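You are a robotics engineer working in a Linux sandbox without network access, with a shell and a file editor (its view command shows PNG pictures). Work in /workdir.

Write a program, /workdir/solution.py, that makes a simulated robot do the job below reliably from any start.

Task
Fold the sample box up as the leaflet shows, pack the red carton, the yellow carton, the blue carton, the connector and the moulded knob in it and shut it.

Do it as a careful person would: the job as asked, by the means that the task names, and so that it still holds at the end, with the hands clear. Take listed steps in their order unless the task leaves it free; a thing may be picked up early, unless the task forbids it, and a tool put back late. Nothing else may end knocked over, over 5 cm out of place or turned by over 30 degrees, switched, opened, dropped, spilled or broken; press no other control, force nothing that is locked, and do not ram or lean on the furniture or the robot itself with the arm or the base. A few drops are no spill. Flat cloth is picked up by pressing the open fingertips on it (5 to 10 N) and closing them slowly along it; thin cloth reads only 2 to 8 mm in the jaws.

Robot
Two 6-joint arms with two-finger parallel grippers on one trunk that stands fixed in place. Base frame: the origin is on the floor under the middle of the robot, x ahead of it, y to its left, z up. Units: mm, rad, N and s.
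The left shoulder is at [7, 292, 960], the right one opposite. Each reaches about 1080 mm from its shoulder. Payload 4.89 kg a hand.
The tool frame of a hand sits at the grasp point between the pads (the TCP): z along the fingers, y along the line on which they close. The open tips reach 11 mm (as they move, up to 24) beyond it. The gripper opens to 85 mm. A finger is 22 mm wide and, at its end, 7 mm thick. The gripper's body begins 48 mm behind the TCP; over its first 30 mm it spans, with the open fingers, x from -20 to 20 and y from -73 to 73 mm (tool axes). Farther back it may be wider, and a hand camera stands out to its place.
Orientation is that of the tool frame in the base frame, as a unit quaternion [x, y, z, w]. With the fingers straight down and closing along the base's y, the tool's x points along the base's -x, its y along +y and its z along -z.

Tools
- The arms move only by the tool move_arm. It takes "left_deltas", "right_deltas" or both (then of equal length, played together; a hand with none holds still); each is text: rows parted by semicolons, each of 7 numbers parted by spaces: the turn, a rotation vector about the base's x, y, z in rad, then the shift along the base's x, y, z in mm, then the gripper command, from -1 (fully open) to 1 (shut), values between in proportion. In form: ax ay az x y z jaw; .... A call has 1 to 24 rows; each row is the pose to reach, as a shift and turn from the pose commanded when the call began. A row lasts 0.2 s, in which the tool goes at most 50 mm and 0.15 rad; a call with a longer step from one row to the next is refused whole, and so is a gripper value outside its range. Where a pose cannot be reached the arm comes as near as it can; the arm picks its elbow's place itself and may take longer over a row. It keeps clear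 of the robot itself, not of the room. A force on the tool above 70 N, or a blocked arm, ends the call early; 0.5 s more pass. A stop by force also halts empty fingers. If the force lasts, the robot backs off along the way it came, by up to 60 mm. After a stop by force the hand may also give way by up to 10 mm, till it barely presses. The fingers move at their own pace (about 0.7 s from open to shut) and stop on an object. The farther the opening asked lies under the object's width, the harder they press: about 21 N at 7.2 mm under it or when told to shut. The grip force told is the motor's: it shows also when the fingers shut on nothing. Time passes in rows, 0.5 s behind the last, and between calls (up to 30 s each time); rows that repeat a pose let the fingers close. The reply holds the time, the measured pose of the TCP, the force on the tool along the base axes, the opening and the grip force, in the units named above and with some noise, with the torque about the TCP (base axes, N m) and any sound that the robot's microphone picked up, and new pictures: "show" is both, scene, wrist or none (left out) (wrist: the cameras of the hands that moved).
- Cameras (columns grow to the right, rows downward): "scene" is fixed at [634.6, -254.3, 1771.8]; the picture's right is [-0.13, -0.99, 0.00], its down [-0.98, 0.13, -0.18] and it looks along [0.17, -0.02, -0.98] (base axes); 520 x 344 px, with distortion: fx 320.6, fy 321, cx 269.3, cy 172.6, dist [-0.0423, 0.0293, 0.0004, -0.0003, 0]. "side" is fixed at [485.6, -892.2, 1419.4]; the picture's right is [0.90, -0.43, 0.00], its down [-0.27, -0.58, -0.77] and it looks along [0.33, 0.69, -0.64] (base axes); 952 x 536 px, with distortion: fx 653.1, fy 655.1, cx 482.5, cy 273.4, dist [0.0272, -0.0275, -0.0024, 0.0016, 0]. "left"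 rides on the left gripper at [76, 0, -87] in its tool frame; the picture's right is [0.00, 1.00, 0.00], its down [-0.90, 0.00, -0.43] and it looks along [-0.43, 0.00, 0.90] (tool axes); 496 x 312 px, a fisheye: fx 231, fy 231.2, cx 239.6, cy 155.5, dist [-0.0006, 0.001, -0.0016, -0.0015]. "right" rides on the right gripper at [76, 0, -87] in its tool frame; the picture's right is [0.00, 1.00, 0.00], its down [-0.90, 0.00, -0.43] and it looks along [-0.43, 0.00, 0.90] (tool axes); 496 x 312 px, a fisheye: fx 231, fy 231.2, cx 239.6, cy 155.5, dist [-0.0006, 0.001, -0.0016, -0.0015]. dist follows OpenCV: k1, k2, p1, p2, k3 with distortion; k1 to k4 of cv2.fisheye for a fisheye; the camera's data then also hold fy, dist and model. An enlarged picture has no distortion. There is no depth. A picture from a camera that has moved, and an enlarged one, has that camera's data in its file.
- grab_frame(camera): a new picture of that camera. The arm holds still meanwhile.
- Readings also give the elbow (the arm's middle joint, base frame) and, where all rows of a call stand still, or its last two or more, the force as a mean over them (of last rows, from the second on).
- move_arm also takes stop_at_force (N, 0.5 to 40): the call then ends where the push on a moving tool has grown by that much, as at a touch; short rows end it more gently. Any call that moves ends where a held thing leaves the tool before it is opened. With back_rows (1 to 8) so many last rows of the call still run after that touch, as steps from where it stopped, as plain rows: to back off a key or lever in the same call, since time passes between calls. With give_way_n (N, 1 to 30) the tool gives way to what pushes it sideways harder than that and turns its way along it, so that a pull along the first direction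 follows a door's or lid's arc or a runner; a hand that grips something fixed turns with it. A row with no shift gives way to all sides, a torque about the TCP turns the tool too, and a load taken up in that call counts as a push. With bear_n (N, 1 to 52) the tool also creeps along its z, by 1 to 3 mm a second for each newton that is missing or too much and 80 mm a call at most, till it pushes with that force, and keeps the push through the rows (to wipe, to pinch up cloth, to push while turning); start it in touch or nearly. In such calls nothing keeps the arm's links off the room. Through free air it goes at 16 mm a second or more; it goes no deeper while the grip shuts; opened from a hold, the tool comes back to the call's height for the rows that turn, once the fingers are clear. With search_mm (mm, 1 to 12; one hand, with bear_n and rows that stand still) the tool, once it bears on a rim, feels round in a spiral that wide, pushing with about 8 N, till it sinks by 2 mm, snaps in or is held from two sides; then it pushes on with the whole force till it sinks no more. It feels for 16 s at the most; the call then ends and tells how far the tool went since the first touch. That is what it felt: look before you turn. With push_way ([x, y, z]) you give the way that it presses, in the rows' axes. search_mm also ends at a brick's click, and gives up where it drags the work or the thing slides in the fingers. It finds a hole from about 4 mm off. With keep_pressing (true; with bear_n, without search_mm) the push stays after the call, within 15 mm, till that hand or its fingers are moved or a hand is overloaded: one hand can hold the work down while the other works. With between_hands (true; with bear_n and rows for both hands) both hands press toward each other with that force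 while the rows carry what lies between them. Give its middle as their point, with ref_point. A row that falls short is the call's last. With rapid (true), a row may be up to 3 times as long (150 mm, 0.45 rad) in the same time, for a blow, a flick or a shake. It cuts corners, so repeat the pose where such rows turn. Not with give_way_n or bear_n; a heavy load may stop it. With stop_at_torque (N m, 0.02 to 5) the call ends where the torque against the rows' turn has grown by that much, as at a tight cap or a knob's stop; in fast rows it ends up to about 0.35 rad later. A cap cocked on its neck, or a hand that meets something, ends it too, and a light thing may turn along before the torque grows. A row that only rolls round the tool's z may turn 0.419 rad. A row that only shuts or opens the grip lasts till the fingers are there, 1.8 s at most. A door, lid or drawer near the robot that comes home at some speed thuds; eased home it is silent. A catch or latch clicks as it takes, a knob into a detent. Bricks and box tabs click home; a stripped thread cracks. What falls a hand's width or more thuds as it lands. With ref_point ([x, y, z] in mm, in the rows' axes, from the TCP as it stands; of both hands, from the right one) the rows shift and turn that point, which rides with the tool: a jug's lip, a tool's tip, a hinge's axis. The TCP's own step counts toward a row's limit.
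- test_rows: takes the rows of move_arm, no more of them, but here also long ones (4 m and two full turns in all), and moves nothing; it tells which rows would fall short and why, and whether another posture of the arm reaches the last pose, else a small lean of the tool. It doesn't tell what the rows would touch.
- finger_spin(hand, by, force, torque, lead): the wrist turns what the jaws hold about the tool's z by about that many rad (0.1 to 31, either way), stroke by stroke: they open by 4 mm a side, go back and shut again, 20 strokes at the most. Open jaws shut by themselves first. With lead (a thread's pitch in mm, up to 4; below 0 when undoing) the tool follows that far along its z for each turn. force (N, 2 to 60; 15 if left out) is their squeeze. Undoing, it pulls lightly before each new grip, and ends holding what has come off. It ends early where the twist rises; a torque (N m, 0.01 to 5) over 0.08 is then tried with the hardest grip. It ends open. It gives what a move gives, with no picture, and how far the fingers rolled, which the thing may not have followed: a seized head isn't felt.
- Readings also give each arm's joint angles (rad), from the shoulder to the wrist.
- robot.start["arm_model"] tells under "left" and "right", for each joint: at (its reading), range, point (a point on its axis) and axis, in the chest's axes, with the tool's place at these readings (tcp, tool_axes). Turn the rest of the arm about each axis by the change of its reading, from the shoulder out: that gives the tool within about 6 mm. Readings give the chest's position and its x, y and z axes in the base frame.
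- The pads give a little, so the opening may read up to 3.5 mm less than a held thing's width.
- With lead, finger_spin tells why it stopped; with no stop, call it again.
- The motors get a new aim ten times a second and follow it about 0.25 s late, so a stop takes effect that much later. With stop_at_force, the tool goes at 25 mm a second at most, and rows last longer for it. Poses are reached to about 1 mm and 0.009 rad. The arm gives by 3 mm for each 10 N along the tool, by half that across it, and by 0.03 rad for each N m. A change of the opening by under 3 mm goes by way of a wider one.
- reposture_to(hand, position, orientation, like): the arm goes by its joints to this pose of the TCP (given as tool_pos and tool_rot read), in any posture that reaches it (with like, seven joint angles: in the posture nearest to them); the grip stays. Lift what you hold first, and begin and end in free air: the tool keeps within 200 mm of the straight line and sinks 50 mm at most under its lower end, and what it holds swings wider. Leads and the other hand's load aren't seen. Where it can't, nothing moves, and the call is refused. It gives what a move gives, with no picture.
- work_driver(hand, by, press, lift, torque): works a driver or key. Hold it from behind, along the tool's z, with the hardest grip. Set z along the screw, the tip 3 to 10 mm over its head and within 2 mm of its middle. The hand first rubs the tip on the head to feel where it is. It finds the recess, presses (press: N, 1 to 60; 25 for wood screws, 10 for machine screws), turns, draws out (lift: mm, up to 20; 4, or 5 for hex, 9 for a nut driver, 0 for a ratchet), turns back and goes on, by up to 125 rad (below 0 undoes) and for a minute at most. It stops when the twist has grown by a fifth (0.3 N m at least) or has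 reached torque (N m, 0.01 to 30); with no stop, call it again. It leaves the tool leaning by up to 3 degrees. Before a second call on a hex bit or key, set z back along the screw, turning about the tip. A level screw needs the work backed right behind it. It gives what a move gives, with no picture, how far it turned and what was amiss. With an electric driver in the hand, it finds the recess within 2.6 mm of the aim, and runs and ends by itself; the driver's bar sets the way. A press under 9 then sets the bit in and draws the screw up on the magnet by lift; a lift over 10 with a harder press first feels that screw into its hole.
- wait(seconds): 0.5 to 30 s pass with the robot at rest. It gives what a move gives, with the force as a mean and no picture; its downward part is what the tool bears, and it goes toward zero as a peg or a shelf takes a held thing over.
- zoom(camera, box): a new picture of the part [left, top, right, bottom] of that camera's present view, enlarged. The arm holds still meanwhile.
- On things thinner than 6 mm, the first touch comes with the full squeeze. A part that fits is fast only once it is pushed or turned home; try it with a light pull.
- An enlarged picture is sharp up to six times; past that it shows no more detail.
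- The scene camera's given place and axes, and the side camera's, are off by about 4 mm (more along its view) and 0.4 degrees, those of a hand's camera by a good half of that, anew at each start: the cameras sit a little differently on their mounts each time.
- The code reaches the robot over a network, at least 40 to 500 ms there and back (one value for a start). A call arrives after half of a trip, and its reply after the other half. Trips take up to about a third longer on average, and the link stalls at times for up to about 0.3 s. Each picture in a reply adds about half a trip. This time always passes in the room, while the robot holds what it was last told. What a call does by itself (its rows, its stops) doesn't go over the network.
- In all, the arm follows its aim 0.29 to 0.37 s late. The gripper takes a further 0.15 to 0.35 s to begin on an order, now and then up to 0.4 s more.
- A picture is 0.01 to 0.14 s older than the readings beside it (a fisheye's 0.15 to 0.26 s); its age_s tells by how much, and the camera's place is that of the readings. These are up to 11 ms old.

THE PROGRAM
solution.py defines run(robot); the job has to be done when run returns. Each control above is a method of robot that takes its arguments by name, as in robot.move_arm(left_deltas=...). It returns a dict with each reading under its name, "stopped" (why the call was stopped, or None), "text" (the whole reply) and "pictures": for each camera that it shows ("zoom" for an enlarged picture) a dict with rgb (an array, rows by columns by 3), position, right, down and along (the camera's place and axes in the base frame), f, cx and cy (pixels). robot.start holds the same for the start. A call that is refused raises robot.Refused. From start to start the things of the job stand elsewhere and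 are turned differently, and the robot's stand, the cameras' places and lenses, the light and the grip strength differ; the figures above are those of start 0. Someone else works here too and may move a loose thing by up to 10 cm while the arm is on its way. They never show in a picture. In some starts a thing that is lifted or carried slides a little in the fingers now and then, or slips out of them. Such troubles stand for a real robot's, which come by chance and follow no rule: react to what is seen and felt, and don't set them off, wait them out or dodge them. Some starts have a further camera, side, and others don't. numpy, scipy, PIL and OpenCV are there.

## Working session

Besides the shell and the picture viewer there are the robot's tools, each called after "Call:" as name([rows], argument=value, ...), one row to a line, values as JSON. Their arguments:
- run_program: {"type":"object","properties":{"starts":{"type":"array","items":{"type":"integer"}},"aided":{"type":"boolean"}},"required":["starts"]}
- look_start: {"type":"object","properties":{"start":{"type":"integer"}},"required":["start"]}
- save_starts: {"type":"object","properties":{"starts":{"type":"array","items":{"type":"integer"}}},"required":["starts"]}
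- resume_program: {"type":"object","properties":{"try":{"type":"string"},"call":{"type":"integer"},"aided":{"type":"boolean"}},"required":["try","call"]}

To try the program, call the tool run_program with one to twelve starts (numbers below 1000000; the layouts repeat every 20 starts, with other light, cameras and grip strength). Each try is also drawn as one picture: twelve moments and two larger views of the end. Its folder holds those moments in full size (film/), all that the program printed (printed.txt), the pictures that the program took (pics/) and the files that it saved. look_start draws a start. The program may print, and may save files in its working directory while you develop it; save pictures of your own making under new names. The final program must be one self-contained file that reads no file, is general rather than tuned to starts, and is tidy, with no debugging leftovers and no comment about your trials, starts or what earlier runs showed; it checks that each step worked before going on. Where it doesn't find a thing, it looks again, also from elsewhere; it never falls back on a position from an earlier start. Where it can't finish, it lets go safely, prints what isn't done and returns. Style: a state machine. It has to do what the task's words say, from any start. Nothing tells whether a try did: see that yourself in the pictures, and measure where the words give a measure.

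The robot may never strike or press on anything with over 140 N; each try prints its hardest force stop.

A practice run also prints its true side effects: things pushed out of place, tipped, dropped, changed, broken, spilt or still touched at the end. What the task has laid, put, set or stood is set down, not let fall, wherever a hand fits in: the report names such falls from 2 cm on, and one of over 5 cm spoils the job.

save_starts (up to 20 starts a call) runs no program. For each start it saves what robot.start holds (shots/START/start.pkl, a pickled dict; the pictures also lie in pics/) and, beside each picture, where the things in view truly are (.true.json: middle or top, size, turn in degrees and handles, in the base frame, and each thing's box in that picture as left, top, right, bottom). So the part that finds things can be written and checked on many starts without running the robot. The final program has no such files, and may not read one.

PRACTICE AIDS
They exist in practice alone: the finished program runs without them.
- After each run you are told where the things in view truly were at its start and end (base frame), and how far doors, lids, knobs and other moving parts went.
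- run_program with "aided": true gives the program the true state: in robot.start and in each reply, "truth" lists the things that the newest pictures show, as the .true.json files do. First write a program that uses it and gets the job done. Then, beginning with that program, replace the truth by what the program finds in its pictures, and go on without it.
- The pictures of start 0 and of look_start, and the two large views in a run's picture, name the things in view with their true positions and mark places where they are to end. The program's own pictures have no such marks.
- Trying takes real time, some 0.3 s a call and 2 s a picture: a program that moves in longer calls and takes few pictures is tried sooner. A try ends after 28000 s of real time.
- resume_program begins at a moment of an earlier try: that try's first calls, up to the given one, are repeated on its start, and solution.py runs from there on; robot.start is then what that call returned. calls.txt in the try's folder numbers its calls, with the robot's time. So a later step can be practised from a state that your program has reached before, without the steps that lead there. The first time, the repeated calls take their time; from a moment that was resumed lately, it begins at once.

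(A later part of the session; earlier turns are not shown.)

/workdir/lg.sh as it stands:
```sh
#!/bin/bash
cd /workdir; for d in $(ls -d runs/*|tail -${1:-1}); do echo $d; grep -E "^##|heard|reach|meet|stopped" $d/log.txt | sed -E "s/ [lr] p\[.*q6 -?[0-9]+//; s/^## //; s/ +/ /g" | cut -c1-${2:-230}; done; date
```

View /workdir/pics/show.png

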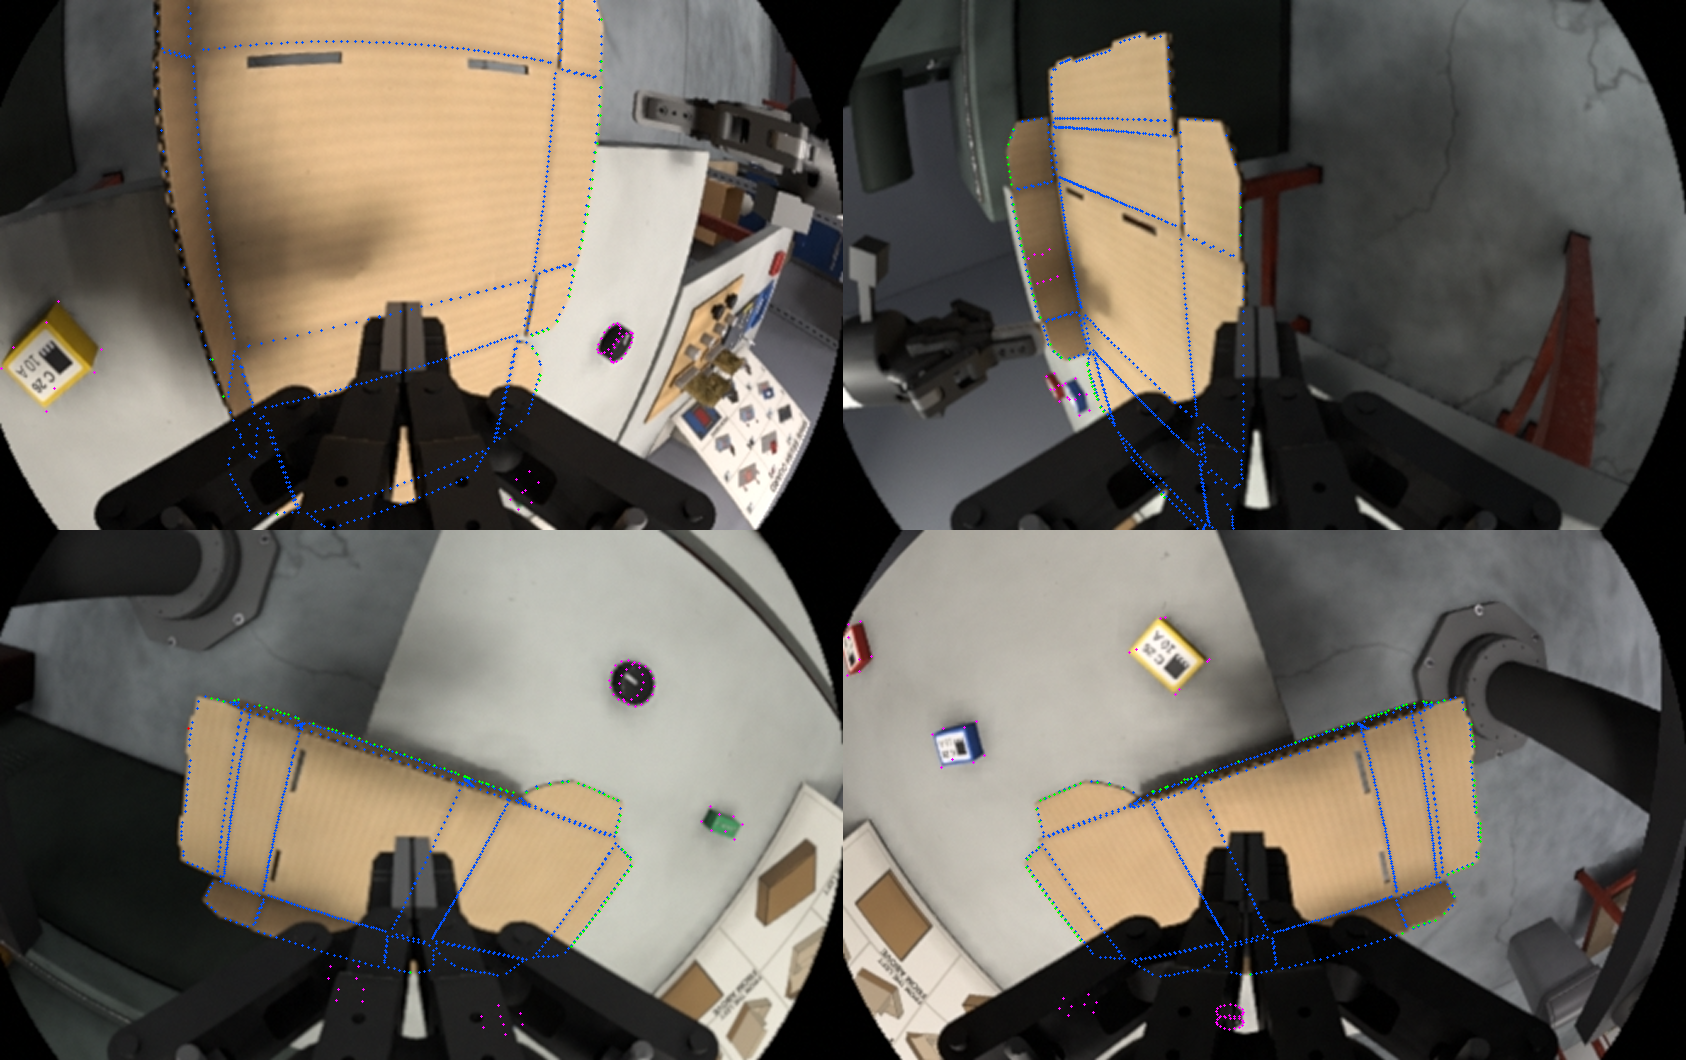

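Call:
run_program(starts=[8,0,14,9], aided=true)

```text
start 8: the program ran to its end; ended at 273 s after 96 calls; force stops 0; side effects: sb box front is still touched; sb box inner is still touched; picture: runs/037_start8/film.png
truly, at the start (base frame, mm): sample box middle [744.0, -184.0, 741.0], turned -94.0 degrees; red carton middle [942.0, -517.0, 748.0], turned -93.0 degrees; sample box inside top [745.0, -184.0, 743.0], turned -94.0 degrees; yellow carton middle [650.0, -349.0, 748.0], turned -66.0 degrees; blue carton middle [853.0, -366.0, 748.0], turned -17.0 degrees; connector middle [943.0, -33.0, 748.0], turned 4.0 degrees; moulded knob middle [761.0, 34.0, 748.0], turned 83.0 degrees; sample box left front ear middle [665.0, -71.0, 741.0], turned to -0.0 degrees (shut 90.0, open 0.0); sample box right front ear middle [650.0, -285.0, 741.0], turned to -0.0 degrees (shut 90.0, open 0.0); sample box left side middle [752.0, -77.0, 741.0], turned to 0.0 degrees (shut 90.0, open 0.0); sample box inner wall middle [612.0, -175.0, 741.0], turned to 0.0 degrees (shut 90.0, open 0.0); sample box wall top middle [635.0, -176.0, 741.0], turned to -0.0 degrees (shut 90.0, open 0.0); sample box right side middle [736.0, -291.0, 741.0], turned to 0.0 degrees (shut 90.0, open 0.0); sample box front wall middle [659.0, -178.0, 741.0], turned to -0.0 degrees (shut 90.0, open 0.0); sample box right back ear middle [820.0, -297.0, 741.0], turned to 0.0 degrees (shut 90.0, open 0.0); sample box left back ear middle [835.0, -84.0, 741.0], turned to 0.0 degrees (shut 90.0, open 0.0)
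truly, at the end (base frame, mm): sample box middle [1021.0, -572.0, 887.0], turned -111.0 degrees; red carton middle [942.0, -517.0, 748.0], turned -93.0 degrees; sample box inside top [1022.0, -572.0, 888.0], turned -111.0 degrees; yellow carton middle [650.0, -349.0, 748.0], turned -66.0 degrees; blue carton middle [853.0, -366.0, 748.0], turned -17.0 degrees; connector middle [943.0, -33.0, 748.0], turned 4.0 degrees; moulded knob middle [761.0, 34.0, 748.0], turned 83.0 degrees; sample box wall top middle [960.0, -550.0, 923.0], turned to 59.7 degrees (shut 90.0, open 0.0); sample box inner wall middle [965.0, -551.0, 905.0], turned to 119.6 degrees (shut 90.0, open 0.0); sample box front wall middle [959.0, -549.0, 901.0], turned to 90.6 degrees (shut 90.0, open 0.0); sample box right front ear middle [940.0, -608.0, 900.0], turned to 90.0 degrees (shut 90.0, open 0.0); sample box right side middle [988.0, -653.0, 905.0], turned to 87.4 degrees (shut 90.0, open 0.0); sample box left front ear middle [984.0, -492.0, 903.0], turned to 90.0 degrees (shut 90.0, open 0.0); sample box left side middle [1050.0, -490.0, 909.0], turned to 87.4 degrees (shut 90.0, open 0.0); sample box right back ear middle [1056.0, -655.0, 913.0], turned to 79.3 degrees (shut 90.0, open 0.0); sample box back wall middle [1097.0, -600.0, 882.0], turned to -37.1 degrees (shut 90.0, open 0.0)
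truly, parts that move: sample box left front ear turns from 90 (shut) to 0 (open) degrees: -0 at the start, -6 to 141.5 on the way, 90 at the end; sample box right front ear turns from 90 (shut) to 0 (open) degrees: -0 at the start, -8.2 to 137.3 on the way, 90 at the end; sample box left side turns from 90 (shut) to 0 (open) degrees: 0 at the start, 0 to 137.2 on the way, 87.4 at the end; sample box inner wall turns from 90 (shut) to 0 (open) degrees: 0 at the start, 0 to 122.5 on the way, 119.6 at the end; sample box wall top turns from 90 (shut) to 0 (open) degrees: -0 at the start, -0 to 70.3 on the way, 59.7 at the end; sample box right side turns from 90 (shut) to 0 (open) degrees: 0 at the start, 0 to 138.3 on the way, 87.4 at the end; sample box front wall turns from 90 (shut) to 0 (open) degrees: -0 at the start, -1.7 to 91.5 on the way, 90.6 at the end; sample box right back ear turns from 90 (shut) to 0 (open) degrees: 0 at the start, -8.2 to 143.3 on the way, 79.3 at the end
Trouble in turning the tray round: HELP moved
Trouble in turning the tray round: a pose is out of reach

start 0: the program ran to its end; ended at 194 s after 73 calls; force stops 0; side effects: none; picture: runs/037_start0/film.png
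truly, at the start (base frame, mm): sample box middle [735.0, -280.0, 741.0], turned -48.0 degrees; red carton middle [841.0, -471.0, 748.0], turned -70.0 degrees; sample box inside top [736.0, -279.0, 743.0], turned -48.0 degrees; yellow carton middle [671.0, -488.0, 748.0], turned -176.0 degrees; blue carton middle [935.0, -546.0, 748.0], turned 10.0 degrees; connector middle [775.0, 39.0, 748.0], turned 12.0 degrees; moulded knob middle [749.0, -26.0, 748.0], turned -133.0 degrees; sample box inner wall middle [637.0, -369.0, 741.0], turned to 0.0 degrees (shut 90.0, open 0.0); sample box wall top middle [654.0, -353.0, 741.0], turned to -0.0 degrees (shut 90.0, open 0.0); sample box front wall middle [672.0, -337.0, 741.0], turned to -0.0 degrees (shut 90.0, open 0.0); sample box left front ear middle [599.0, -259.0, 741.0], turned to -0.0 degrees (shut 90.0, open 0.0); sample box right front ear middle [743.0, -418.0, 741.0], turned to -0.0 degrees (shut 90.0, open 0.0); sample box left side middle [663.0, -201.0, 741.0], turned to 0.0 degrees (shut 90.0, open 0.0); sample box right side middle [807.0, -360.0, 741.0], turned to 0.0 degrees (shut 90.0, open 0.0); sample box left back ear middle [726.0, -145.0, 741.0], turned to 0.0 degrees (shut 90.0, open 0.0); sample box left lid wing middle [794.0, -96.0, 741.0], turned to 0.0 degrees (shut 90.0, open 0.0)
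truly, at the end (base frame, mm): sample box middle [601.0, -202.0, 741.0], turned -73.0 degrees; red carton middle [841.0, -471.0, 748.0], turned -70.0 degrees; sample box inside top [602.0, -202.0, 743.0], turned -73.0 degrees; yellow carton middle [671.0, -488.0, 748.0], turned -176.0 degrees; blue carton middle [935.0, -546.0, 748.0], turned 10.0 degrees; connector middle [775.0, 39.0, 748.0], turned 12.0 degrees; moulded knob middle [748.0, -21.0, 748.0], turned -135.0 degrees; sample box back wall middle [682.0, -178.0, 742.0], turned to 0.0 degrees (shut 90.0, open 0.0); sample box front wall middle [520.0, -226.0, 742.0], turned to 0.1 degrees (shut 90.0, open 0.0); sample box right side middle [632.0, -305.0, 742.0], turned to 0.5 degrees (shut 90.0, open 0.0); sample box left side middle [570.0, -100.0, 742.0], turned to 0.9 degrees (shut 90.0, open 0.0); sample box right back ear middle [712.0, -281.0, 742.0], turned to 0.4 degrees (shut 90.0, open 0.0); sample box left back ear middle [651.0, -76.0, 742.0], turned to 0.6 degrees (shut 90.0, open 0.0); sample box wall top middle [497.0, -233.0, 742.0], turned to -0.0 degrees (shut 90.0, open 0.0); sample box lid middle [758.0, -155.0, 742.0], turned to -0.0 degrees (shut 90.0, open 0.0); sample box right front ear middle [549.0, -329.0, 742.0], turned to 0.0 degrees (shut 90.0, open 0.0)
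truly, parts that move: sample box inner wall turns from 90 (shut) to 0 (open) degrees: 0 at the start, 0 to 0 on the way, -0 at the end; sample box wall top turns from 90 (shut) to 0 (open) degrees: -0 at the start, -0 to -0 on the way, -0 at the end; sample box front wall turns from 90 (shut) to 0 (open) degrees: -0 at the start, -0 to 0.3 on the way, 0.1 at the end; sample box left front ear turns from 90 (shut) to 0 (open) degrees: -0 at the start, -0 to -0 on the way, -0 at the end; sample box right front ear turns from 90 (shut) to 0 (open) degrees: -0 at the start, -0 to -0 on the way, 0 at the end; sample box left side turns from 90 (shut) to 0 (open) degrees: 0 at the start, 0 to 0.9 on the way, 0.9 at the end; sample box right side turns from 90 (shut) to 0 (open) degrees: 0 at the start, 0 to 0.5 on the way, 0.5 at the end; sample box left back ear turns from 90 (shut) to 0 (open) degrees: 0 at the start, 0 to 0.7 on the way, 0.6 at the end
Not done: raising the sides, turning the ears in, locking the front wall, turning the tray round, raising the flaps of the lid, raising the back wall, packing the things, shutting the lid.

start 14: the program ran to its end; ended at 183 s after 74 calls; force stops 0; side effects: none; picture: runs/037_start14/film.png
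truly, at the start (base frame, mm): sample box middle [822.0, -231.0, 741.0], turned -36.0 degrees; red carton middle [697.0, -441.0, 748.0], turned -159.0 degrees; sample box inside top [823.0, -229.0, 743.0], turned -36.0 degrees; yellow carton middle [805.0, -445.0, 748.0], turned -19.0 degrees; blue carton middle [1017.0, -347.0, 748.0], turned -9.0 degrees; connector middle [780.0, 104.0, 748.0], turned -172.0 degrees; moulded knob middle [773.0, 41.0, 748.0], turned -132.0 degrees; sample box inner wall middle [744.0, -337.0, 741.0], turned to 0.0 degrees (shut 90.0, open 0.0); sample box wall top middle [758.0, -318.0, 741.0], turned to 0.0 degrees (shut 90.0, open 0.0); sample box front wall middle [772.0, -299.0, 741.0], turned to -0.0 degrees (shut 90.0, open 0.0); sample box left front ear middle [685.0, -237.0, 741.0], turned to 0.0 degrees (shut 90.0, open 0.0); sample box right front ear middle [858.0, -363.0, 741.0], turned to -0.0 degrees (shut 90.0, open 0.0); sample box left back ear middle [786.0, -100.0, 741.0], turned to 0.0 degrees (shut 90.0, open 0.0); sample box left side middle [736.0, -167.0, 741.0], turned to 0.0 degrees (shut 90.0, open 0.0); sample box left lid wing middle [842.0, -39.0, 741.0], turned to 0.0 degrees (shut 90.0, open 0.0)
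truly, at the end (base frame, mm): sample box middle [600.0, -179.0, 741.0], turned -76.0 degrees; red carton middle [697.0, -441.0, 748.0], turned -159.0 degrees; sample box inside top [601.0, -179.0, 743.0], turned -76.0 degrees; yellow carton middle [805.0, -445.0, 748.0], turned -19.0 degrees; blue carton middle [1017.0, -347.0, 748.0], turned -9.0 degrees; connector middle [780.0, 104.0, 748.0], turned -172.0 degrees; moulded knob middle [773.0, 41.0, 748.0], turned -132.0 degrees; sample box back wall middle [682.0, -159.0, 742.0], turned to 0.0 degrees (shut 90.0, open 0.0); sample box left side middle [574.0, -75.0, 742.0], turned to 0.6 degrees (shut 90.0, open 0.0); sample box front wall middle [517.0, -199.0, 741.0], turned to -0.1 degrees (shut 90.0, open 0.0); sample box right side middle [625.0, -283.0, 742.0], turned to 0.4 degrees (shut 90.0, open 0.0); sample box left back ear middle [656.0, -55.0, 742.0], turned to 0.8 degrees (shut 90.0, open 0.0); sample box right back ear middle [707.0, -263.0, 742.0], turned to 0.3 degrees (shut 90.0, open 0.0); sample box wall top middle [494.0, -205.0, 741.0], turned to -0.0 degrees (shut 90.0, open 0.0); sample box lid middle [759.0, -140.0, 742.0], turned to -0.0 degrees (shut 90.0, open 0.0); sample box left front ear middle [490.0, -96.0, 742.0], turned to 0.2 degrees (shut 90.0, open 0.0)
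truly, parts that move: sample box inner wall turns from 90 (shut) to 0 (open) degrees: 0 at the start, 0 to 0 on the way, -0 at the end; sample box wall top turns from 90 (shut) to 0 (open) degrees: 0 at the start, 0 to 0 on the way, -0 at the end; sample box front wall turns from 90 (shut) to 0 (open) degrees: -0 at the start, -0.1 to -0 on the way, -0.1 at the end; sample box left front ear turns from 90 (shut) to 0 (open) degrees: 0 at the start, 0 to 0.3 on the way, 0.2 at the end; sample box right front ear turns from 90 (shut) to 0 (open) degrees: -0 at the start, -0 to -0 on the way, 0 at the end; sample box left back ear turns from 90 (shut) to 0 (open) degrees: 0 at the start, 0 to 0.8 on the way, 0.8 at the end; sample box left side turns from 90 (shut) to 0 (open) degrees: 0 at the start, 0 to 0.6 on the way, 0.6 at the end; sample box left lid wing turns from 90 (shut) to 0 (open) degrees: 0 at the start, 0 to 0.2 on the way, 0.2 at the end
Not done: raising the sides, turning the ears in, locking the front wall, turning the tray round, raising the flaps of the lid, raising the back wall, packing the things, shutting the lid.

start 9: the program ran to its end; ended at 726 s after 258 calls; force stops 0; side effects: none; picture: runs/037_start9/film.png
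truly, at the start (base frame, mm): sample box middle [809.0, -279.0, 741.0], turned -86.0 degrees; red carton middle [885.0, -553.0, 748.0], turned -89.0 degrees; sample box inside top [811.0, -279.0, 743.0], turned -86.0 degrees; yellow carton middle [793.0, -528.0, 748.0], turned 176.0 degrees; blue carton middle [865.0, -454.0, 748.0], turned 109.0 degrees; connector middle [1034.0, -114.0, 748.0], turned 61.0 degrees; moulded knob middle [836.0, 54.0, 748.0], turned -164.0 degrees; sample box right front ear middle [731.0, -392.0, 741.0], turned to -0.0 degrees (shut 90.0, open 0.0); sample box inner wall middle [677.0, -289.0, 741.0], turned to 0.0 degrees (shut 90.0, open 0.0); sample box wall top middle [700.0, -287.0, 741.0], turned to -0.0 degrees (shut 90.0, open 0.0); sample box front wall middle [724.0, -285.0, 741.0], turned to -0.0 degrees (shut 90.0, open 0.0); sample box left front ear middle [715.0, -179.0, 741.0], turned to -0.0 degrees (shut 90.0, open 0.0); sample box right side middle [817.0, -386.0, 741.0], turned to 0.0 degrees (shut 90.0, open 0.0)
truly, at the end (base frame, mm): sample box middle [759.0, -170.0, 741.0], turned 90.0 degrees; red carton middle [738.0, -124.0, 751.0], turned 90.0 degrees; sample box inside top [758.0, -170.0, 743.0], turned 90.0 degrees; yellow carton middle [740.0, -173.0, 751.0], turned -90.0 degrees; blue carton middle [740.0, -218.0, 751.0], turned -89.0 degrees; connector middle [781.0, -142.0, 751.0], turned 90.0 degrees; moulded knob middle [783.0, -209.0, 751.0], turned 166.0 degrees; sample box right lid wing middle [755.0, -88.0, 767.0], turned to 90.7 degrees (shut 90.0, open 0.0); sample box left lid wing middle [755.0, -252.0, 767.0], turned to 89.0 degrees (shut 90.0, open 0.0); sample box left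 back ear middle [699.0, -234.0, 762.0], turned to 89.2 degrees (shut 90.0, open 0.0); sample box right back ear middle [698.0, -107.0, 762.0], turned to 89.2 degrees (shut 90.0, open 0.0); sample box right side middle [759.0, -83.0, 762.0], turned to 89.1 degrees (shut 90.0, open 0.0); sample box left side middle [760.0, -257.0, 762.0], turned to 89.1 degrees (shut 90.0, open 0.0); sample box lid middle [752.0, -170.0, 782.0], turned to 93.1 degrees (shut 90.0, open 0.0); sample box back wall middle [694.0, -170.0, 762.0], turned to 86.9 degrees (shut 90.0, open 0.0); sample box right front ear middle [820.0, -109.0, 762.0], turned to 89.5 degrees (shut 90.0, open 0.0)
truly, parts that move: sample box right front ear turns from 90 (shut) to 0 (open) degrees: -0 at the start, -5 to 143.2 on the way, 89.5 at the end; sample box inner wall turns from 90 (shut) to 0 (open) degrees: 0 at the start, 0 to 121.7 on the way, 102.8 at the end; sample box wall top turns from 90 (shut) to 0 (open) degrees: -0 at the start, -0 to 83.6 on the way, 76 at the end; sample box front wall turns from 90 (shut) to 0 (open) degrees: -0 at the start, -0.1 to 91.5 on the way, 89.5 at the end; sample box left front ear turns from 90 (shut) to 0 (open) degrees: -0 at the start, -2.3 to 139.9 on the way, 89.5 at the end; sample box right side turns from 90 (shut) to 0 (open) degrees: 0 at the start, 0 to 136.8 on the way, 89.1 at the end; sample box back wall turns from 90 (shut) to 0 (open) degrees: -0 at the start, -0.2 to 90.6 on the way, 86.9 at the end; sample box left side turns from 90 (shut) to 0 (open) degrees: 0 at the start, 0 to 135.4 on the way, 89.1 at the end
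The box is folded, packed and shut.
```

```bash
cd /workdir && ./lg.sh 4 170 | grep -vE "guard.* ok|search v[0-9]+ scene|HELP thing"
```

```text
runs/037_start0
---- call 0 t0 find
---- call 7 t14 calibrate edge [ 582.6 -281.4 739.8] -89.9 (np.float64(-386.0), np.float64(326.0))
8 look v1 q0.38 err [ 1.6 -3.3] 0.1 z739.8 | seen | true cpu0.2
HELP pose
calib q0.76 err [ 0.1 -0.5] -0.4 z739.8 | seen | true {'left': [0.82, -0.78, 2.82, 0.29, 0.28, -0.26], 'right': [0.78, 1.56, 1.49, 0.22, 0.08, -0.33], 'scene': [-1.78, -1
---- call 13 t36 make_room edge [ 590.4 -281.5 739.8] -90.5 (np.float64(-386.0), np.float64(326.0))
---- call 17 t50 sides
18 look v9 q0.02 err [-44.6 8.5] -31.0 z739.8 | seen | true cpu0.2
HELP pose
19 guard v10 q0.63 [-1.3 -3.8] the box has moved true shift [0. 0.]
22 move t 64.0 stopped in row 3 (right hand): the held thing left the tool; the commanded pose is now the measured one | 
---- call 23 t65 sides
24 look v11 q0.05 err [-11.2 8.1] -16.4 z739.8 | seen | true cpu0.2
HELP pose
28 move t 78.4 stopped in row 3 (right hand): the held thing left the tool; the commanded pose is now the measured one | 
---- call 29 t80 sides
30 look v13 q0.05 err [-9.2 7.5] -18.0 z739.8 | seen | true cpu0.2
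HELP pose
34 move t 93.1 stopped in row 3 (right hand): the held thing left the tool; the commanded pose is now the measured one | 
---- call 35 t95 sides
36 look v15 q0.04 err [-9.6 6.7] -17.6 z739.8 | seen | true cpu0.2
HELP pose
40 move t 107.9 stopped in row 3 (right hand): the held thing left the tool; the commanded pose is now the measured one | 
---- call 41 t109 sides
42 look v17 q0.03 err [-6.7 6.8] -15.9 z739.8 | seen | true cpu0.2
HELP pose
46 move t 122.5 stopped in row 3 (right hand): the held thing left the tool; the commanded pose is now the measured one | 
---- call 47 t124 sides
48 look v19 q0.05 err [-8.7 6.7] -15.4 z739.8 | seen | true cpu0.2
HELP pose
---- call 52 t138 sides
53 look v21 q0.04 err [-9.8 8. ] -14.9 z739.8 | seen | true cpu0.2
HELP pose
---- call 57 t152 sides
58 look v23 q0.03 err [-7.3 6.8] -18.6 z739.8 | seen | true cpu0.2
HELP pose
59 guard v24 q0.65 [-1. -4.4] the box has moved true shift [0. 0.]
62 move t 165.2 stopped in row 3 (right hand): the held thing left the tool; the commanded pose is now the measured one | 
---- call 63 t166 sides
64 look v25 q0.04 err [-7.7 7.7] -16.8 z739.8 | seen | true cpu0.2
HELP pose
---- call 68 t181 sides
69 look v27 q0.03 err [-7.9 7.7] -18.3 z739.8 | seen | true cpu0.2
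HELP pose
end call 73 t194
runs/037_start14
---- call 0 t0 find
---- call 6 t12 calibrate edge [ 588.8 -229.2 739.7] -90.3 (np.float64(-386.0), np.float64(323.0))
7 look v1 q0.51 err [-1.3 1. ] -0.0 z739.7 | seen | true cpu0.2
calib q0.73 err [-0. -0.1] -0.1 z739.7 | seen | true {'left': [-1.17, 0.2, 6.84, 0.12, -0.01, -0.13], 'right': [1.4, -1.4, -1.12, -0.09, 0.23, 0.15], 'scene': [0.18, 2.69
---- call 12 t32 make_room edge [ 590.2 -229.2 739.7] -90.2 (np.float64(-386.0), np.float64(323.0))
---- call 17 t48 sides
18 look v9 q0.04 err [-56. 1.9] -25.6 z739.7 | seen | true cpu0.2
HELP pose
---- call 22 t61 sides
23 look v11 q0.06 err [-10.4 3.2] -11.9 z739.7 | seen | true cpu0.2
HELP pose
---- call 27 t75 sides
28 look v13 q0.05 err [-10.3 2.1] -11.7 z739.7 | seen | true cpu0.2
HELP pose
32 move t 86.7 stopped in row 3 (right hand): the held thing left the tool; the commanded pose is now the measured one | 
---- call 33 t88 sides
34 look v15 q0.05 err [-9.1 4.6] -11.6 z739.7 | seen | true cpu0.2
HELP pose
38 move t 100.4 stopped in row 3 (right hand): the held thing left the tool; the commanded pose is now the measured one | 
---- call 39 t102 sides
40 look v17 q0.06 err [-8.3 4. ] -10.5 z739.7 | seen | true cpu0.2
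HELP pose
---- call 44 t116 sides
45 look v19 q0.06 err [-7.6 5.5] -10.7 z739.7 | seen | true cpu0.2
HELP pose
49 move t 127.6 stopped in row 3 (right hand): the held thing left the tool; the commanded pose is now the measured one | 
---- call 50 t129 sides
51 look v21 q0.08 err [-6.3 4. ] -9.2 z739.7 | seen | true cpu0.2
HELP pose
55 move t 140.7 stopped in row 3 (right hand): the held thing left the tool; the commanded pose is now the measured one | 
---- call 56 t142 sides
57 look v23 q0.07 err [-6.9 6.1] -10.8 z739.7 | seen | true cpu0.2
HELP pose
61 move t 154.1 stopped in row 3 (right hand): the held thing left the tool; the commanded pose is now the measured one | 
---- call 62 t155 sides
63 look v25 q0.08 err [-5.3 4. ] -7.5 z739.7 | seen | true cpu0.2
HELP pose
67 move t 167.4 stopped in row 3 (right hand): the held thing left the tool; the commanded pose is now the measured one | 
---- call 68 t169 sides
69 look v27 q0.07 err [-8. 2.5] -11.1 z739.7 | seen | true cpu0.2
HELP pose
73 move t 180.8 stopped in row 3 (right hand): the held thing left the tool; the commanded pose is now the measured one | 
end call 74 t183
runs/037_start8
---- call 0 t0 find
---- call 7 t15 calibrate edge [ 590.9 -178.7 739.7] -90.0 (np.float64(-338.0), np.float64(371.0))
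8 look v1 q0.57 err [0.8 0.9] -0.0 z739.7 | seen | true cpu0.2
calib q0.73 err [ 0.9 -0.5] -0.2 z739.7 | seen | true {'left': [-0.95, -0.9, -3.16, 0.13, -0.05, 0.13], 'right': [-1.02, -1.02, -0.87, 0.15, -0.32, -0.3], 'scene': [2.85,
---- call 13 t36 make_room edge [ 590. -178.7 739.7] -90.2 (np.float64(-338.0), np.float64(371.0))
17 move t 50.9 stopped in row 3 (right hand): the held thing left the tool; the commanded pose is now the measured one | 
---- call 18 t52 sides
19 look v9 q0.76 err [ 0.4 -0.3] 0.0 z739.7 | seen | true cpu0.2
---- call 23 t65 sides
24 look v11 q0.70 err [ 1.2 -0.1] 0.4 z739.7 | seen | true cpu0.2
---- call 31 t93 sides
32 look v13 q0.72 err [ 1.1 -0.2] 0.1 z739.7 | seen Rs78 | true Rs80 cpu0.3
---- call 39 t120 sides
40 look v15 q0.62 err [ 1.1 -0.4] -0.4 z739.7 | seen Ls78 Rs78 | true Ls80 Rs78 cpu0.3
---- call 40 t125 ears
41 look v16 q0.68 err [ 0.9 -0.1] -0.4 z739.7 | seen Ls78 Rs79 | true Ls80 Rs78 cpu0.2
---- call 51 t155 ears
52 look v18 q0.62 err [ 0.4 -0.4] -0.4 z739.7 | seen Ls77 Rs79 RF70 RB80 | true Ls78 Rs77 RF76 RB80 cpu0.4
---- call 62 t188 ears
63 look v20 q0.73 err [ 0.6 -0. ] -0.4 z739.7 | seen Ls77 Rs79 LF77 RF70 LB80 RB80 | true Ls76 Rs77 LF79 RF76 LB80 RB80 cpu0.4
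---- call 63 t192 front_wall
64 look v21 q0.79 err [0.8 0.1] -0.4 z739.7 | seen Ls76 Rs79 LF77 RF70 LB80 RB80 | true Ls76 Rs77 LF79 RF76 LB80 RB80 cpu0.2
---- call 68 t205 front_wall
69 look v23 q0.63 err [ 1.1 -0.6] -0.2 z739.7 | seen Ls76 Rs79 LF78 RF70 LB80 RB80 | true Ls76 Rs77 LF78 RF76 LB80 RB80 bw179 cpu0.2
76 move t 227.9 stopped in row 6 (right hand): the held thing left the tool; the commanded pose is now the measured one | Ls87 Rs80 LF90 RF91 LB80 RB80 fw89 wt23 iw91 bw1
---- call 88 t252 front_wall
89 look v25 q0.01 err [ -43.4 -219.6] 20.1 z739.7 | seen Ls88 Rs88 LF88 RF88 LB80 RB80 fw120 wt90 iw90 | true Ls87 Rs87 LF90 RF90 LB80 RB80 fw91 wt59 iw120 bw180 cpu0.5
HELP pose
HELP folds {'front': 90.6, 'top': 59.3, 'inner': 120.0}
---- call 89 t255 turn_round
90 look v26 q0.00 err [-104.6 -154.1] 0.0 z739.7 | seen Ls88 Rs88 LF88 RF88 LB80 RB80 fw91 wt59 iw120 | true Ls87 Rs87 LF90 RF90 LB80 RB80 fw91 wt59 iw120 bw180 cpu0.2
HELP pose
91 guard v27 q0.13 [-0.8 -3. ] the box has moved true shift [-21.9 -10.1]
SETBACK Setback('HELP moved') [1457, 1122, 1104, 1420]
---- call 93 t266 turn_round
94 move t 270.2 left hand out of reach, approached as far as the arm can: row 15 (row 15: joint 3 at its end (1 is at the shoulder); short by 17.0 mm and 0.035 rad) | Ls8
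SETBACK Setback('a pose is out of reach') [1457, 1118, 864, 813, 239]
---- call 95 t271 turn_round
96 move t 272.8 left hand out of reach, approached as far as the arm can: row 2 (row 2: joint 3 at its end (1 is at the shoulder); short by 38.0 mm and 0.07 rad) | Ls87 R
SETBACK Setback('a pose is out of reach') [1457, 1118, 864, 813, 239]
end call 96 t273
runs/037_start9
---- call 0 t0 find
---- call 7 t14 calibrate edge [ 631.9 -280.1 739.7] -89.5 (np.float64(-383.0), np.float64(326.0))
8 look v1 q0.56 err [-0.3 -1.2] 0.3 z739.7 | seen | true cpu0.2
calib q0.78 err [ 0.3 -0.4] 0.4 z739.7 | seen | true {'left': [1.02, -1.68, -2.28, 0.19, -0.03, 0.27], 'right': [-1.56, -0.75, 3.11, -0.13, -0.42, -0.09], 'scene': [4.08,
---- call 13 t36 make_room edge [ 641. -280.1 739.7] -90.0 (np.float64(-383.0), np.float64(326.0))
18 move t 53.0 stopped in row 3 (right hand): the held thing left the tool; the commanded pose is now the measured one | 
---- call 19 t54 sides
20 look v9 q0.74 err [ 0.8 -0. ] 0.1 z739.7 | seen | true cpu0.2
24 move t 67.6 stopped in row 3 (right hand): the held thing left the tool; the commanded pose is now the measured one | 
---- call 25 t69 sides
26 look v11 q0.73 err [ 0.9 -0.8] -0.0 z739.7 | seen | true cpu0.2
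---- call 30 t83 sides
31 look v13 q0.77 err [ 0.2 -0.2] -0.1 z739.7 | seen | true cpu0.2
35 move t 95.6 stopped in row 3 (right hand): the held thing left the tool; the commanded pose is now the measured one | 
---- call 36 t97 sides
37 look v15 q0.70 err [ 0.8 -1.1] 0.1 z739.7 | seen | true cpu0.2
---- call 44 t122 sides
45 look v17 q0.70 err [ 0.3 -0.7] 0.0 z739.7 | seen Rs79 | true Rs80 cpu0.3
49 move t 136.0 stopped in row 3 (right hand): the held thing left the tool; the commanded pose is now the measured one | Rs80
---- call 50 t137 sides
51 look v19 q0.76 err [0.4 0.2] 0.2 z739.7 | seen Rs79 | true Rs80 cpu0.2
55 move t 150.3 stopped in row 3 (right hand): the held thing left the tool; the commanded pose is now the measured one | Rs80
---- call 56 t152 sides
57 look v21 q0.67 err [ 0.1 -0.4] 0.3 z739.7 | seen Rs79 | true Rs80 cpu0.2
---- call 64 t179 sides
65 look v23 q0.65 err [ 0.4 -0.3] -0.3 z739.7 | seen Ls77 Rs79 | true Ls79 Rs77 cpu0.3
---- call 65 t183 ears
66 look v24 q0.57 err [ 0.5 -0.6] -0.3 z739.7 | seen Ls75 Rs78 | true Ls79 Rs77 cpu0.2
---- call 76 t213 ears
77 look v26 q0.65 err [ 0.6 -0.5] 0.5 z739.7 | seen Ls74 Rs78 RF80 RB80 | true Ls77 Rs76 RF81 RB81 cpu0.3
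---- call 87 t246 ears
88 look v28 q0.60 err [ 0.1 -0.1] 0.5 z739.7 | seen Ls74 Rs78 LF80 RF80 LB90 RB80 | true Ls76 Rs76 LF79 RF81 LB81 RB81 cpu0.3
---- call 88 t249 front_wall
89 look v29 q0.69 err [ 0.2 -0.2] 0.5 z739.7 | seen Ls74 Rs78 LF79 RF80 LB90 RB80 | true Ls76 Rs76 LF79 RF81 LB81 RB81 cpu0.2
---- call 93 t262 front_wall
94 look v31 q0.66 err [-0.1 -0.4] 0.1 z739.7 | seen Ls73 Rs77 LF79 RF79 LB90 RB80 | true Ls76 Rs76 LF79 RF81 LB80 RB81 bw179 cpu0.2
109 move t 301.8 heard: click, click | Ls89 Rs89 LF90 RF90 LB80 RB81 fw91 wt82 iw98 bw179
---- call 112 t306 front_wall
113 look v33 q0.69 err [0.6 0.8] 0.3 z739.7 | seen Ls88 Rs88 LF88 RF88 LB90 RB80 fw87 wt99 iw90 | true Ls89 Rs89 LF90 RF90 LB80 RB81 fw89 wt82 iw97 bw179 cpu0.4
HELP folds {'top': 81.8}
---- call 113 t310 turn_round
114 look v34 q0.65 err [0.7 0.8] 0.3 z739.7 | seen Ls87 Rs88 LF88 RF88 LB90 RB80 fw88 wt82 iw90 | true Ls89 Rs89 LF90 RF90 LB80 RB81 fw89 wt82 iw97 bw179 cpu0.2
---- call 121 t335 turn_round
123 look v36 q0.62 err [-0.2 -0.1] 0.3 z739.7 | seen Ls88 Rs88 LF88 RF88 LB90 RB80 fw88 wt82 iw90 | true Ls89 Rs89 LF90 RF90 LB80 RB81 fw89 wt80 iw99 cpu0.2
---- call 123 t342 lid_flaps
124 look v37 q0.66 err [-0.2 -0.2] 0.3 z739.7 | seen Ls89 Rs87 LF88 RF88 LB90 RB80 fw89 wt82 iw90 | true Ls89 Rs89 LF90 RF90 LB80 RB81 fw89 wt80 iw99 cpu0.2
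---- call 131 t368 lid_flaps
132 look v39 q0.63 err [-0.1 0.1] 0.5 z739.7 | seen Ls90 Rs89 LF88 RF88 LB90 RB80 fw88 wt82 iw90 Rw90 | true Ls89 Rs89 LF90 RF90 LB80 RB81 fw89 wt80 iw99 Rw91 cpu0.3
---- call 139 t396 lid_flaps
140 look v41 q0.62 err [-0.3 0.2] 0.3 z739.7 | seen Ls89 Rs89 LF88 RF88 LB90 RB80 fw89 wt82 iw90 Lw92 Rw89 | true Ls89 Rs89 LF90 RF90 LB80 RB81 fw89 wt80 iw99 Lw89 Rw91 c
HELP folds {('ear', -1, 1): 80.3}
---- call 147 t420 lid_flaps
148 look v43 q0.63 err [ 0. -0.6] -0.1 z739.7 | seen Ls89 Rs88 LF88 RF88 LB80 RB80 fw89 wt82 iw90 tk41 Lw92 Rw89 | true Ls89 Rs89 LF90 RF90 LB80 RB81 fw89 wt80 iw99 tk43 
---- call 148 t423 back_wall
149 look v44 q0.63 err [ 0.2 -0.6] -0.1 z739.7 | seen Ls89 Rs89 LF88 RF88 LB80 RB80 fw89 wt82 iw90 tk41 Lw92 Rw89 | true Ls89 Rs89 LF90 RF90 LB80 RB81 fw89 wt80 iw99 tk43
---- call 157 t449 back_wall
158 look v46 q0.69 err [-0.9 0.4] 0.6 z739.7 | seen Ls88 Rs88 LF88 RF88 LB80 RB80 fw88 wt82 iw90 bw41 tk42 Lw92 Rw89 | true Ls88 Rs88 LF90 RF90 LB84 RB84 fw89 wt80 iw99 b
---- call 158 t453 pack
159 look v47 q0.65 err [-0.9 0.3] 0.5 z739.7 | seen Ls88 Rs87 LF88 RF88 LB80 RB80 fw89 wt83 iw90 bw41 tk42 Lw92 Rw89 | true Ls88 Rs88 LF90 RF90 LB84 RB84 fw89 wt80 iw99 b
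161 search v48 right q0.64 red carton [ 886.3 -553.4 739.7] size (42, 30, 17) err [ 1.3 -0.4] -1 tilt 0
161 fit v49 q0.64 red carton [ 886.1 -553.3 739.7] size (42, 30, 17) err [ 1.1 -0.3] -1 tilt 0
162 fit v50 q0.74 red carton [ 885.8 -553.1 739.7] size (42, 30, 17) err [ 0.8 -0.1] -1 tilt 0
168 move t 483.7 stopped in row 7 (right hand): the force on the tool changed by as much as was asked; the commanded pose now lies on the row's line, as far along as t | 
171 search v51 right q0.71 red carton [789.2 -82.1 742.7] size (42, 30, 17) err [ 1.2 -0.1] -1 tilt 0
171 fit v52 q0.71 red carton [789.3 -82.1 742.7] size (42, 30, 17) err [ 1.3 -0.1] -1 tilt 0
---- call 171 t491 pack
172 look v53 q0.62 err [0.5 0.1] 0.7 z739.7 | seen Ls88 Rs88 LF88 RF88 LB80 RB80 fw88 wt83 iw90 bw41 tk42 Lw92 Rw89 | true Ls88 Rs88 LF90 RF90 LB84 RB84 fw89 wt80 iw99 bw
174 search v54 right q0.48 yellow carton [ 794. -528.2 740. ] size (42, 30, 17) err [ 1. -0.2] 1 tilt 0
174 fit v55 q0.48 yellow carton [ 794.2 -528.4 739.7] size (42, 30, 17) err [ 1.2 -0.4] 1 tilt 0
175 fit v56 q0.61 yellow carton [ 793.9 -528.4 739.7] size (42, 30, 17) err [ 0.9 -0.4] 1 tilt 0
180 move t 517.9 stopped in row 7 (right hand): the force on the tool changed by as much as was asked; the commanded pose now lies on the row's line, as far along as t | 
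183 search v57 right q0.55 yellow carton [ 791.9 -129.9 742.7] size (42, 30, 17) err [1.9 0.1] -1 tilt 0
183 fit v58 q0.56 yellow carton [ 792.1 -130. 742.7] size (42, 30, 17) err [ 2.1 -0. ] -1 tilt 0
---- call 183 t526 pack
184 look v59 q0.60 err [-0.2 -0.1] 0.7 z739.7 | seen Ls87 Rs88 LF88 RF88 LB80 RB80 fw88 wt83 iw90 bw41 tk42 Lw92 Rw89 | true Ls88 Rs88 LF90 RF90 LB84 RB84 fw89 wt80 iw99 
186 search v60 right q0.46 blue carton [ 865.8 -454.4 739.7] size (42, 30, 17) err [ 0.8 -0.4] 1 tilt 0
186 fit v61 q0.46 blue carton [ 866. -454.2 739.7] size (42, 30, 17) err [ 1. -0.2] 1 tilt 0
187 fit v62 q0.68 blue carton [ 864.9 -454.5 739.7] size (42, 30, 17) err [-0.1 -0.5] -1 tilt 0
193 move t 556.7 stopped in row 7 (right hand): the force on the tool changed by as much as was asked; the commanded pose now lies on the row's line, as far along as t | 
196 search v63 right q0.57 blue carton [ 791.7 -176.1 742.7] size (42, 30, 17) err [ 0.7 -1.1] -1 tilt 0
196 fit v64 q0.57 blue carton [ 791.9 -175.9 742.7] size (42, 30, 17) err [ 0.9 -0.9] -1 tilt 0
---- call 196 t565 pack
197 look v65 q0.62 err [-0.7 -0.2] 0.6 z739.7 | seen Ls87 Rs88 LF88 RF88 LB80 RB80 fw88 wt83 iw90 bw41 tk41 Lw92 Rw89 | true Ls88 Rs88 LF90 RF90 LB84 RB84 fw89 wt80 iw99 
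199 search v66 right q0.50 connector [1034.9 -115. 739.7] size (46, 18, 17) err [ 0.9 -1. ] 1 tilt 0
199 fit v67 q0.50 connector [1035.1 -114.8 739.7] size (46, 18, 17) err [ 1.1 -0.8] 1 tilt 0
200 fit v68 q0.61 connector [1034.7 -114. 739.7] size (46, 18, 17) err [ 0.7 -0. ] 1 tilt 0
205 move t 588.2 stopped in row 6 (right hand): the force on the tool changed by as much as was asked; the commanded pose now lies on the row's line, as far along as t | 
---- call 207 t592 pack
208 look v69 q0.63 err [-0.6 0.2] -0.2 z739.7 | seen Ls87 Rs87 LF88 RF88 LB80 RB80 fw88 wt83 iw90 bw40 tk42 Lw92 Rw89 | true Ls88 Rs88 LF90 RF90 LB84 RB84 fw89 wt80 iw99 
210 search v70 right q0.51 connector [ 928.6 -192.9 739.7] size (46, 18, 17) err [ 0.6 -0.9] 0 tilt 0
210 fit v71 q0.51 connector [ 928.5 -192.9 739.7] size (46, 18, 17) err [ 0.5 -0.9] 0 tilt 0
211 fit v72 q0.49 connector [ 928.3 -192.8 739.7] size (46, 18, 17) err [ 0.3 -0.8] 0 tilt 0
216 move t 616.0 stopped in row 7 (right hand): the force on the tool changed by as much as was asked; the commanded pose now lies on the row's line, as far along as t | 
219 search v73 right q0.58 connector [827.5 -97.1 742.7] size (46, 18, 17) err [ 0.5 -1.1] 1 tilt 0
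219 fit v74 q0.59 connector [827.4 -97.3 742.7] size (46, 18, 17) err [ 0.4 -1.3] -1 tilt 0
---- call 219 t623 pack
220 look v75 q0.68 err [-0.5 -0.1] -0.2 z739.7 | seen Ls87 Rs87 LF88 RF88 LB80 RB80 fw88 wt83 iw90 bw40 tk42 Lw92 Rw89 | true Ls88 Rs88 LF90 RF90 LB84 RB84 fw89 wt80 iw99
222 search v76 right q0.60 moulded knob [836.8 52.9 739.7] size (32, 32, 16) err [ 0.8 -1.1] 0 tilt 0
222 fit v77 q0.60 moulded knob [836.8 52.9 739.7] size (32, 32, 16) err [ 0.8 -1.1] 0 tilt 0
223 fit v78 q0.36 moulded knob [836. 53.3 739.7] size (32, 32, 16) err [-0. -0.7] 0 tilt 0
228 move t 647.1 stopped in row 7 (right hand): the force on the tool changed by as much as was asked; the commanded pose now lies on the row's line, as far along as t | 
231 search v79 right q0.45 moulded knob [ 826.6 -165. 742.7] size (32, 32, 16) err [-1.4 -1. ] 0 tilt 0
231 fit v80 q0.45 moulded knob [ 826.5 -164.9 742.7] size (32, 32, 16) err [-1.5 -0.9] 0 tilt 0
---- call 231 t653 pack
232 look v81 q0.66 err [-0.6 -0.3] -0.3 z739.7 | seen Ls87 Rs87 LF88 RF88 LB80 RB80 fw88 wt83 iw90 bw40 tk42 Lw92 Rw90 | true Ls88 Rs88 LF90 RF90 LB84 RB84 fw89 wt80 iw99
---- call 232 t657 shut
233 look v82 q0.66 err [-0.7 0. ] -0.2 z739.7 | seen Ls87 Rs87 LF88 RF88 LB80 RB80 fw88 wt83 iw90 bw40 tk42 Lw93 Rw90 | true Ls88 Rs88 LF90 RF90 LB84 RB84 fw89 wt80 iw99 
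---- call 238 t671 shut
239 look v84 q0.71 err [-0.3 0.1] 0.2 z739.7 | seen Ls87 Rs87 LF88 RF88 LB80 RB80 fw88 wt83 iw90 bw40 tk42 Lw93 Rw90 | true Ls88 Rs88 LF90 RF90 LB84 RB84 fw89 wt78 iw101 
HELP folds {'inner': 101.0}
---- call 257 t722 shut
258 look v86 q0.50 err [-0.3 1.8] 0.4 z739.7 | seen Ls87 Rs87 LF88 RF88 LB83 RB83 fw86 wt83 iw101 bw88 lid94 tk86 Lw93 Rw90 | true Ls89 Rs89 LF90 RF90 LB89 RB89 fw90 wt76
end call 258 t726
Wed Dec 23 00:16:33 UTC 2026
```

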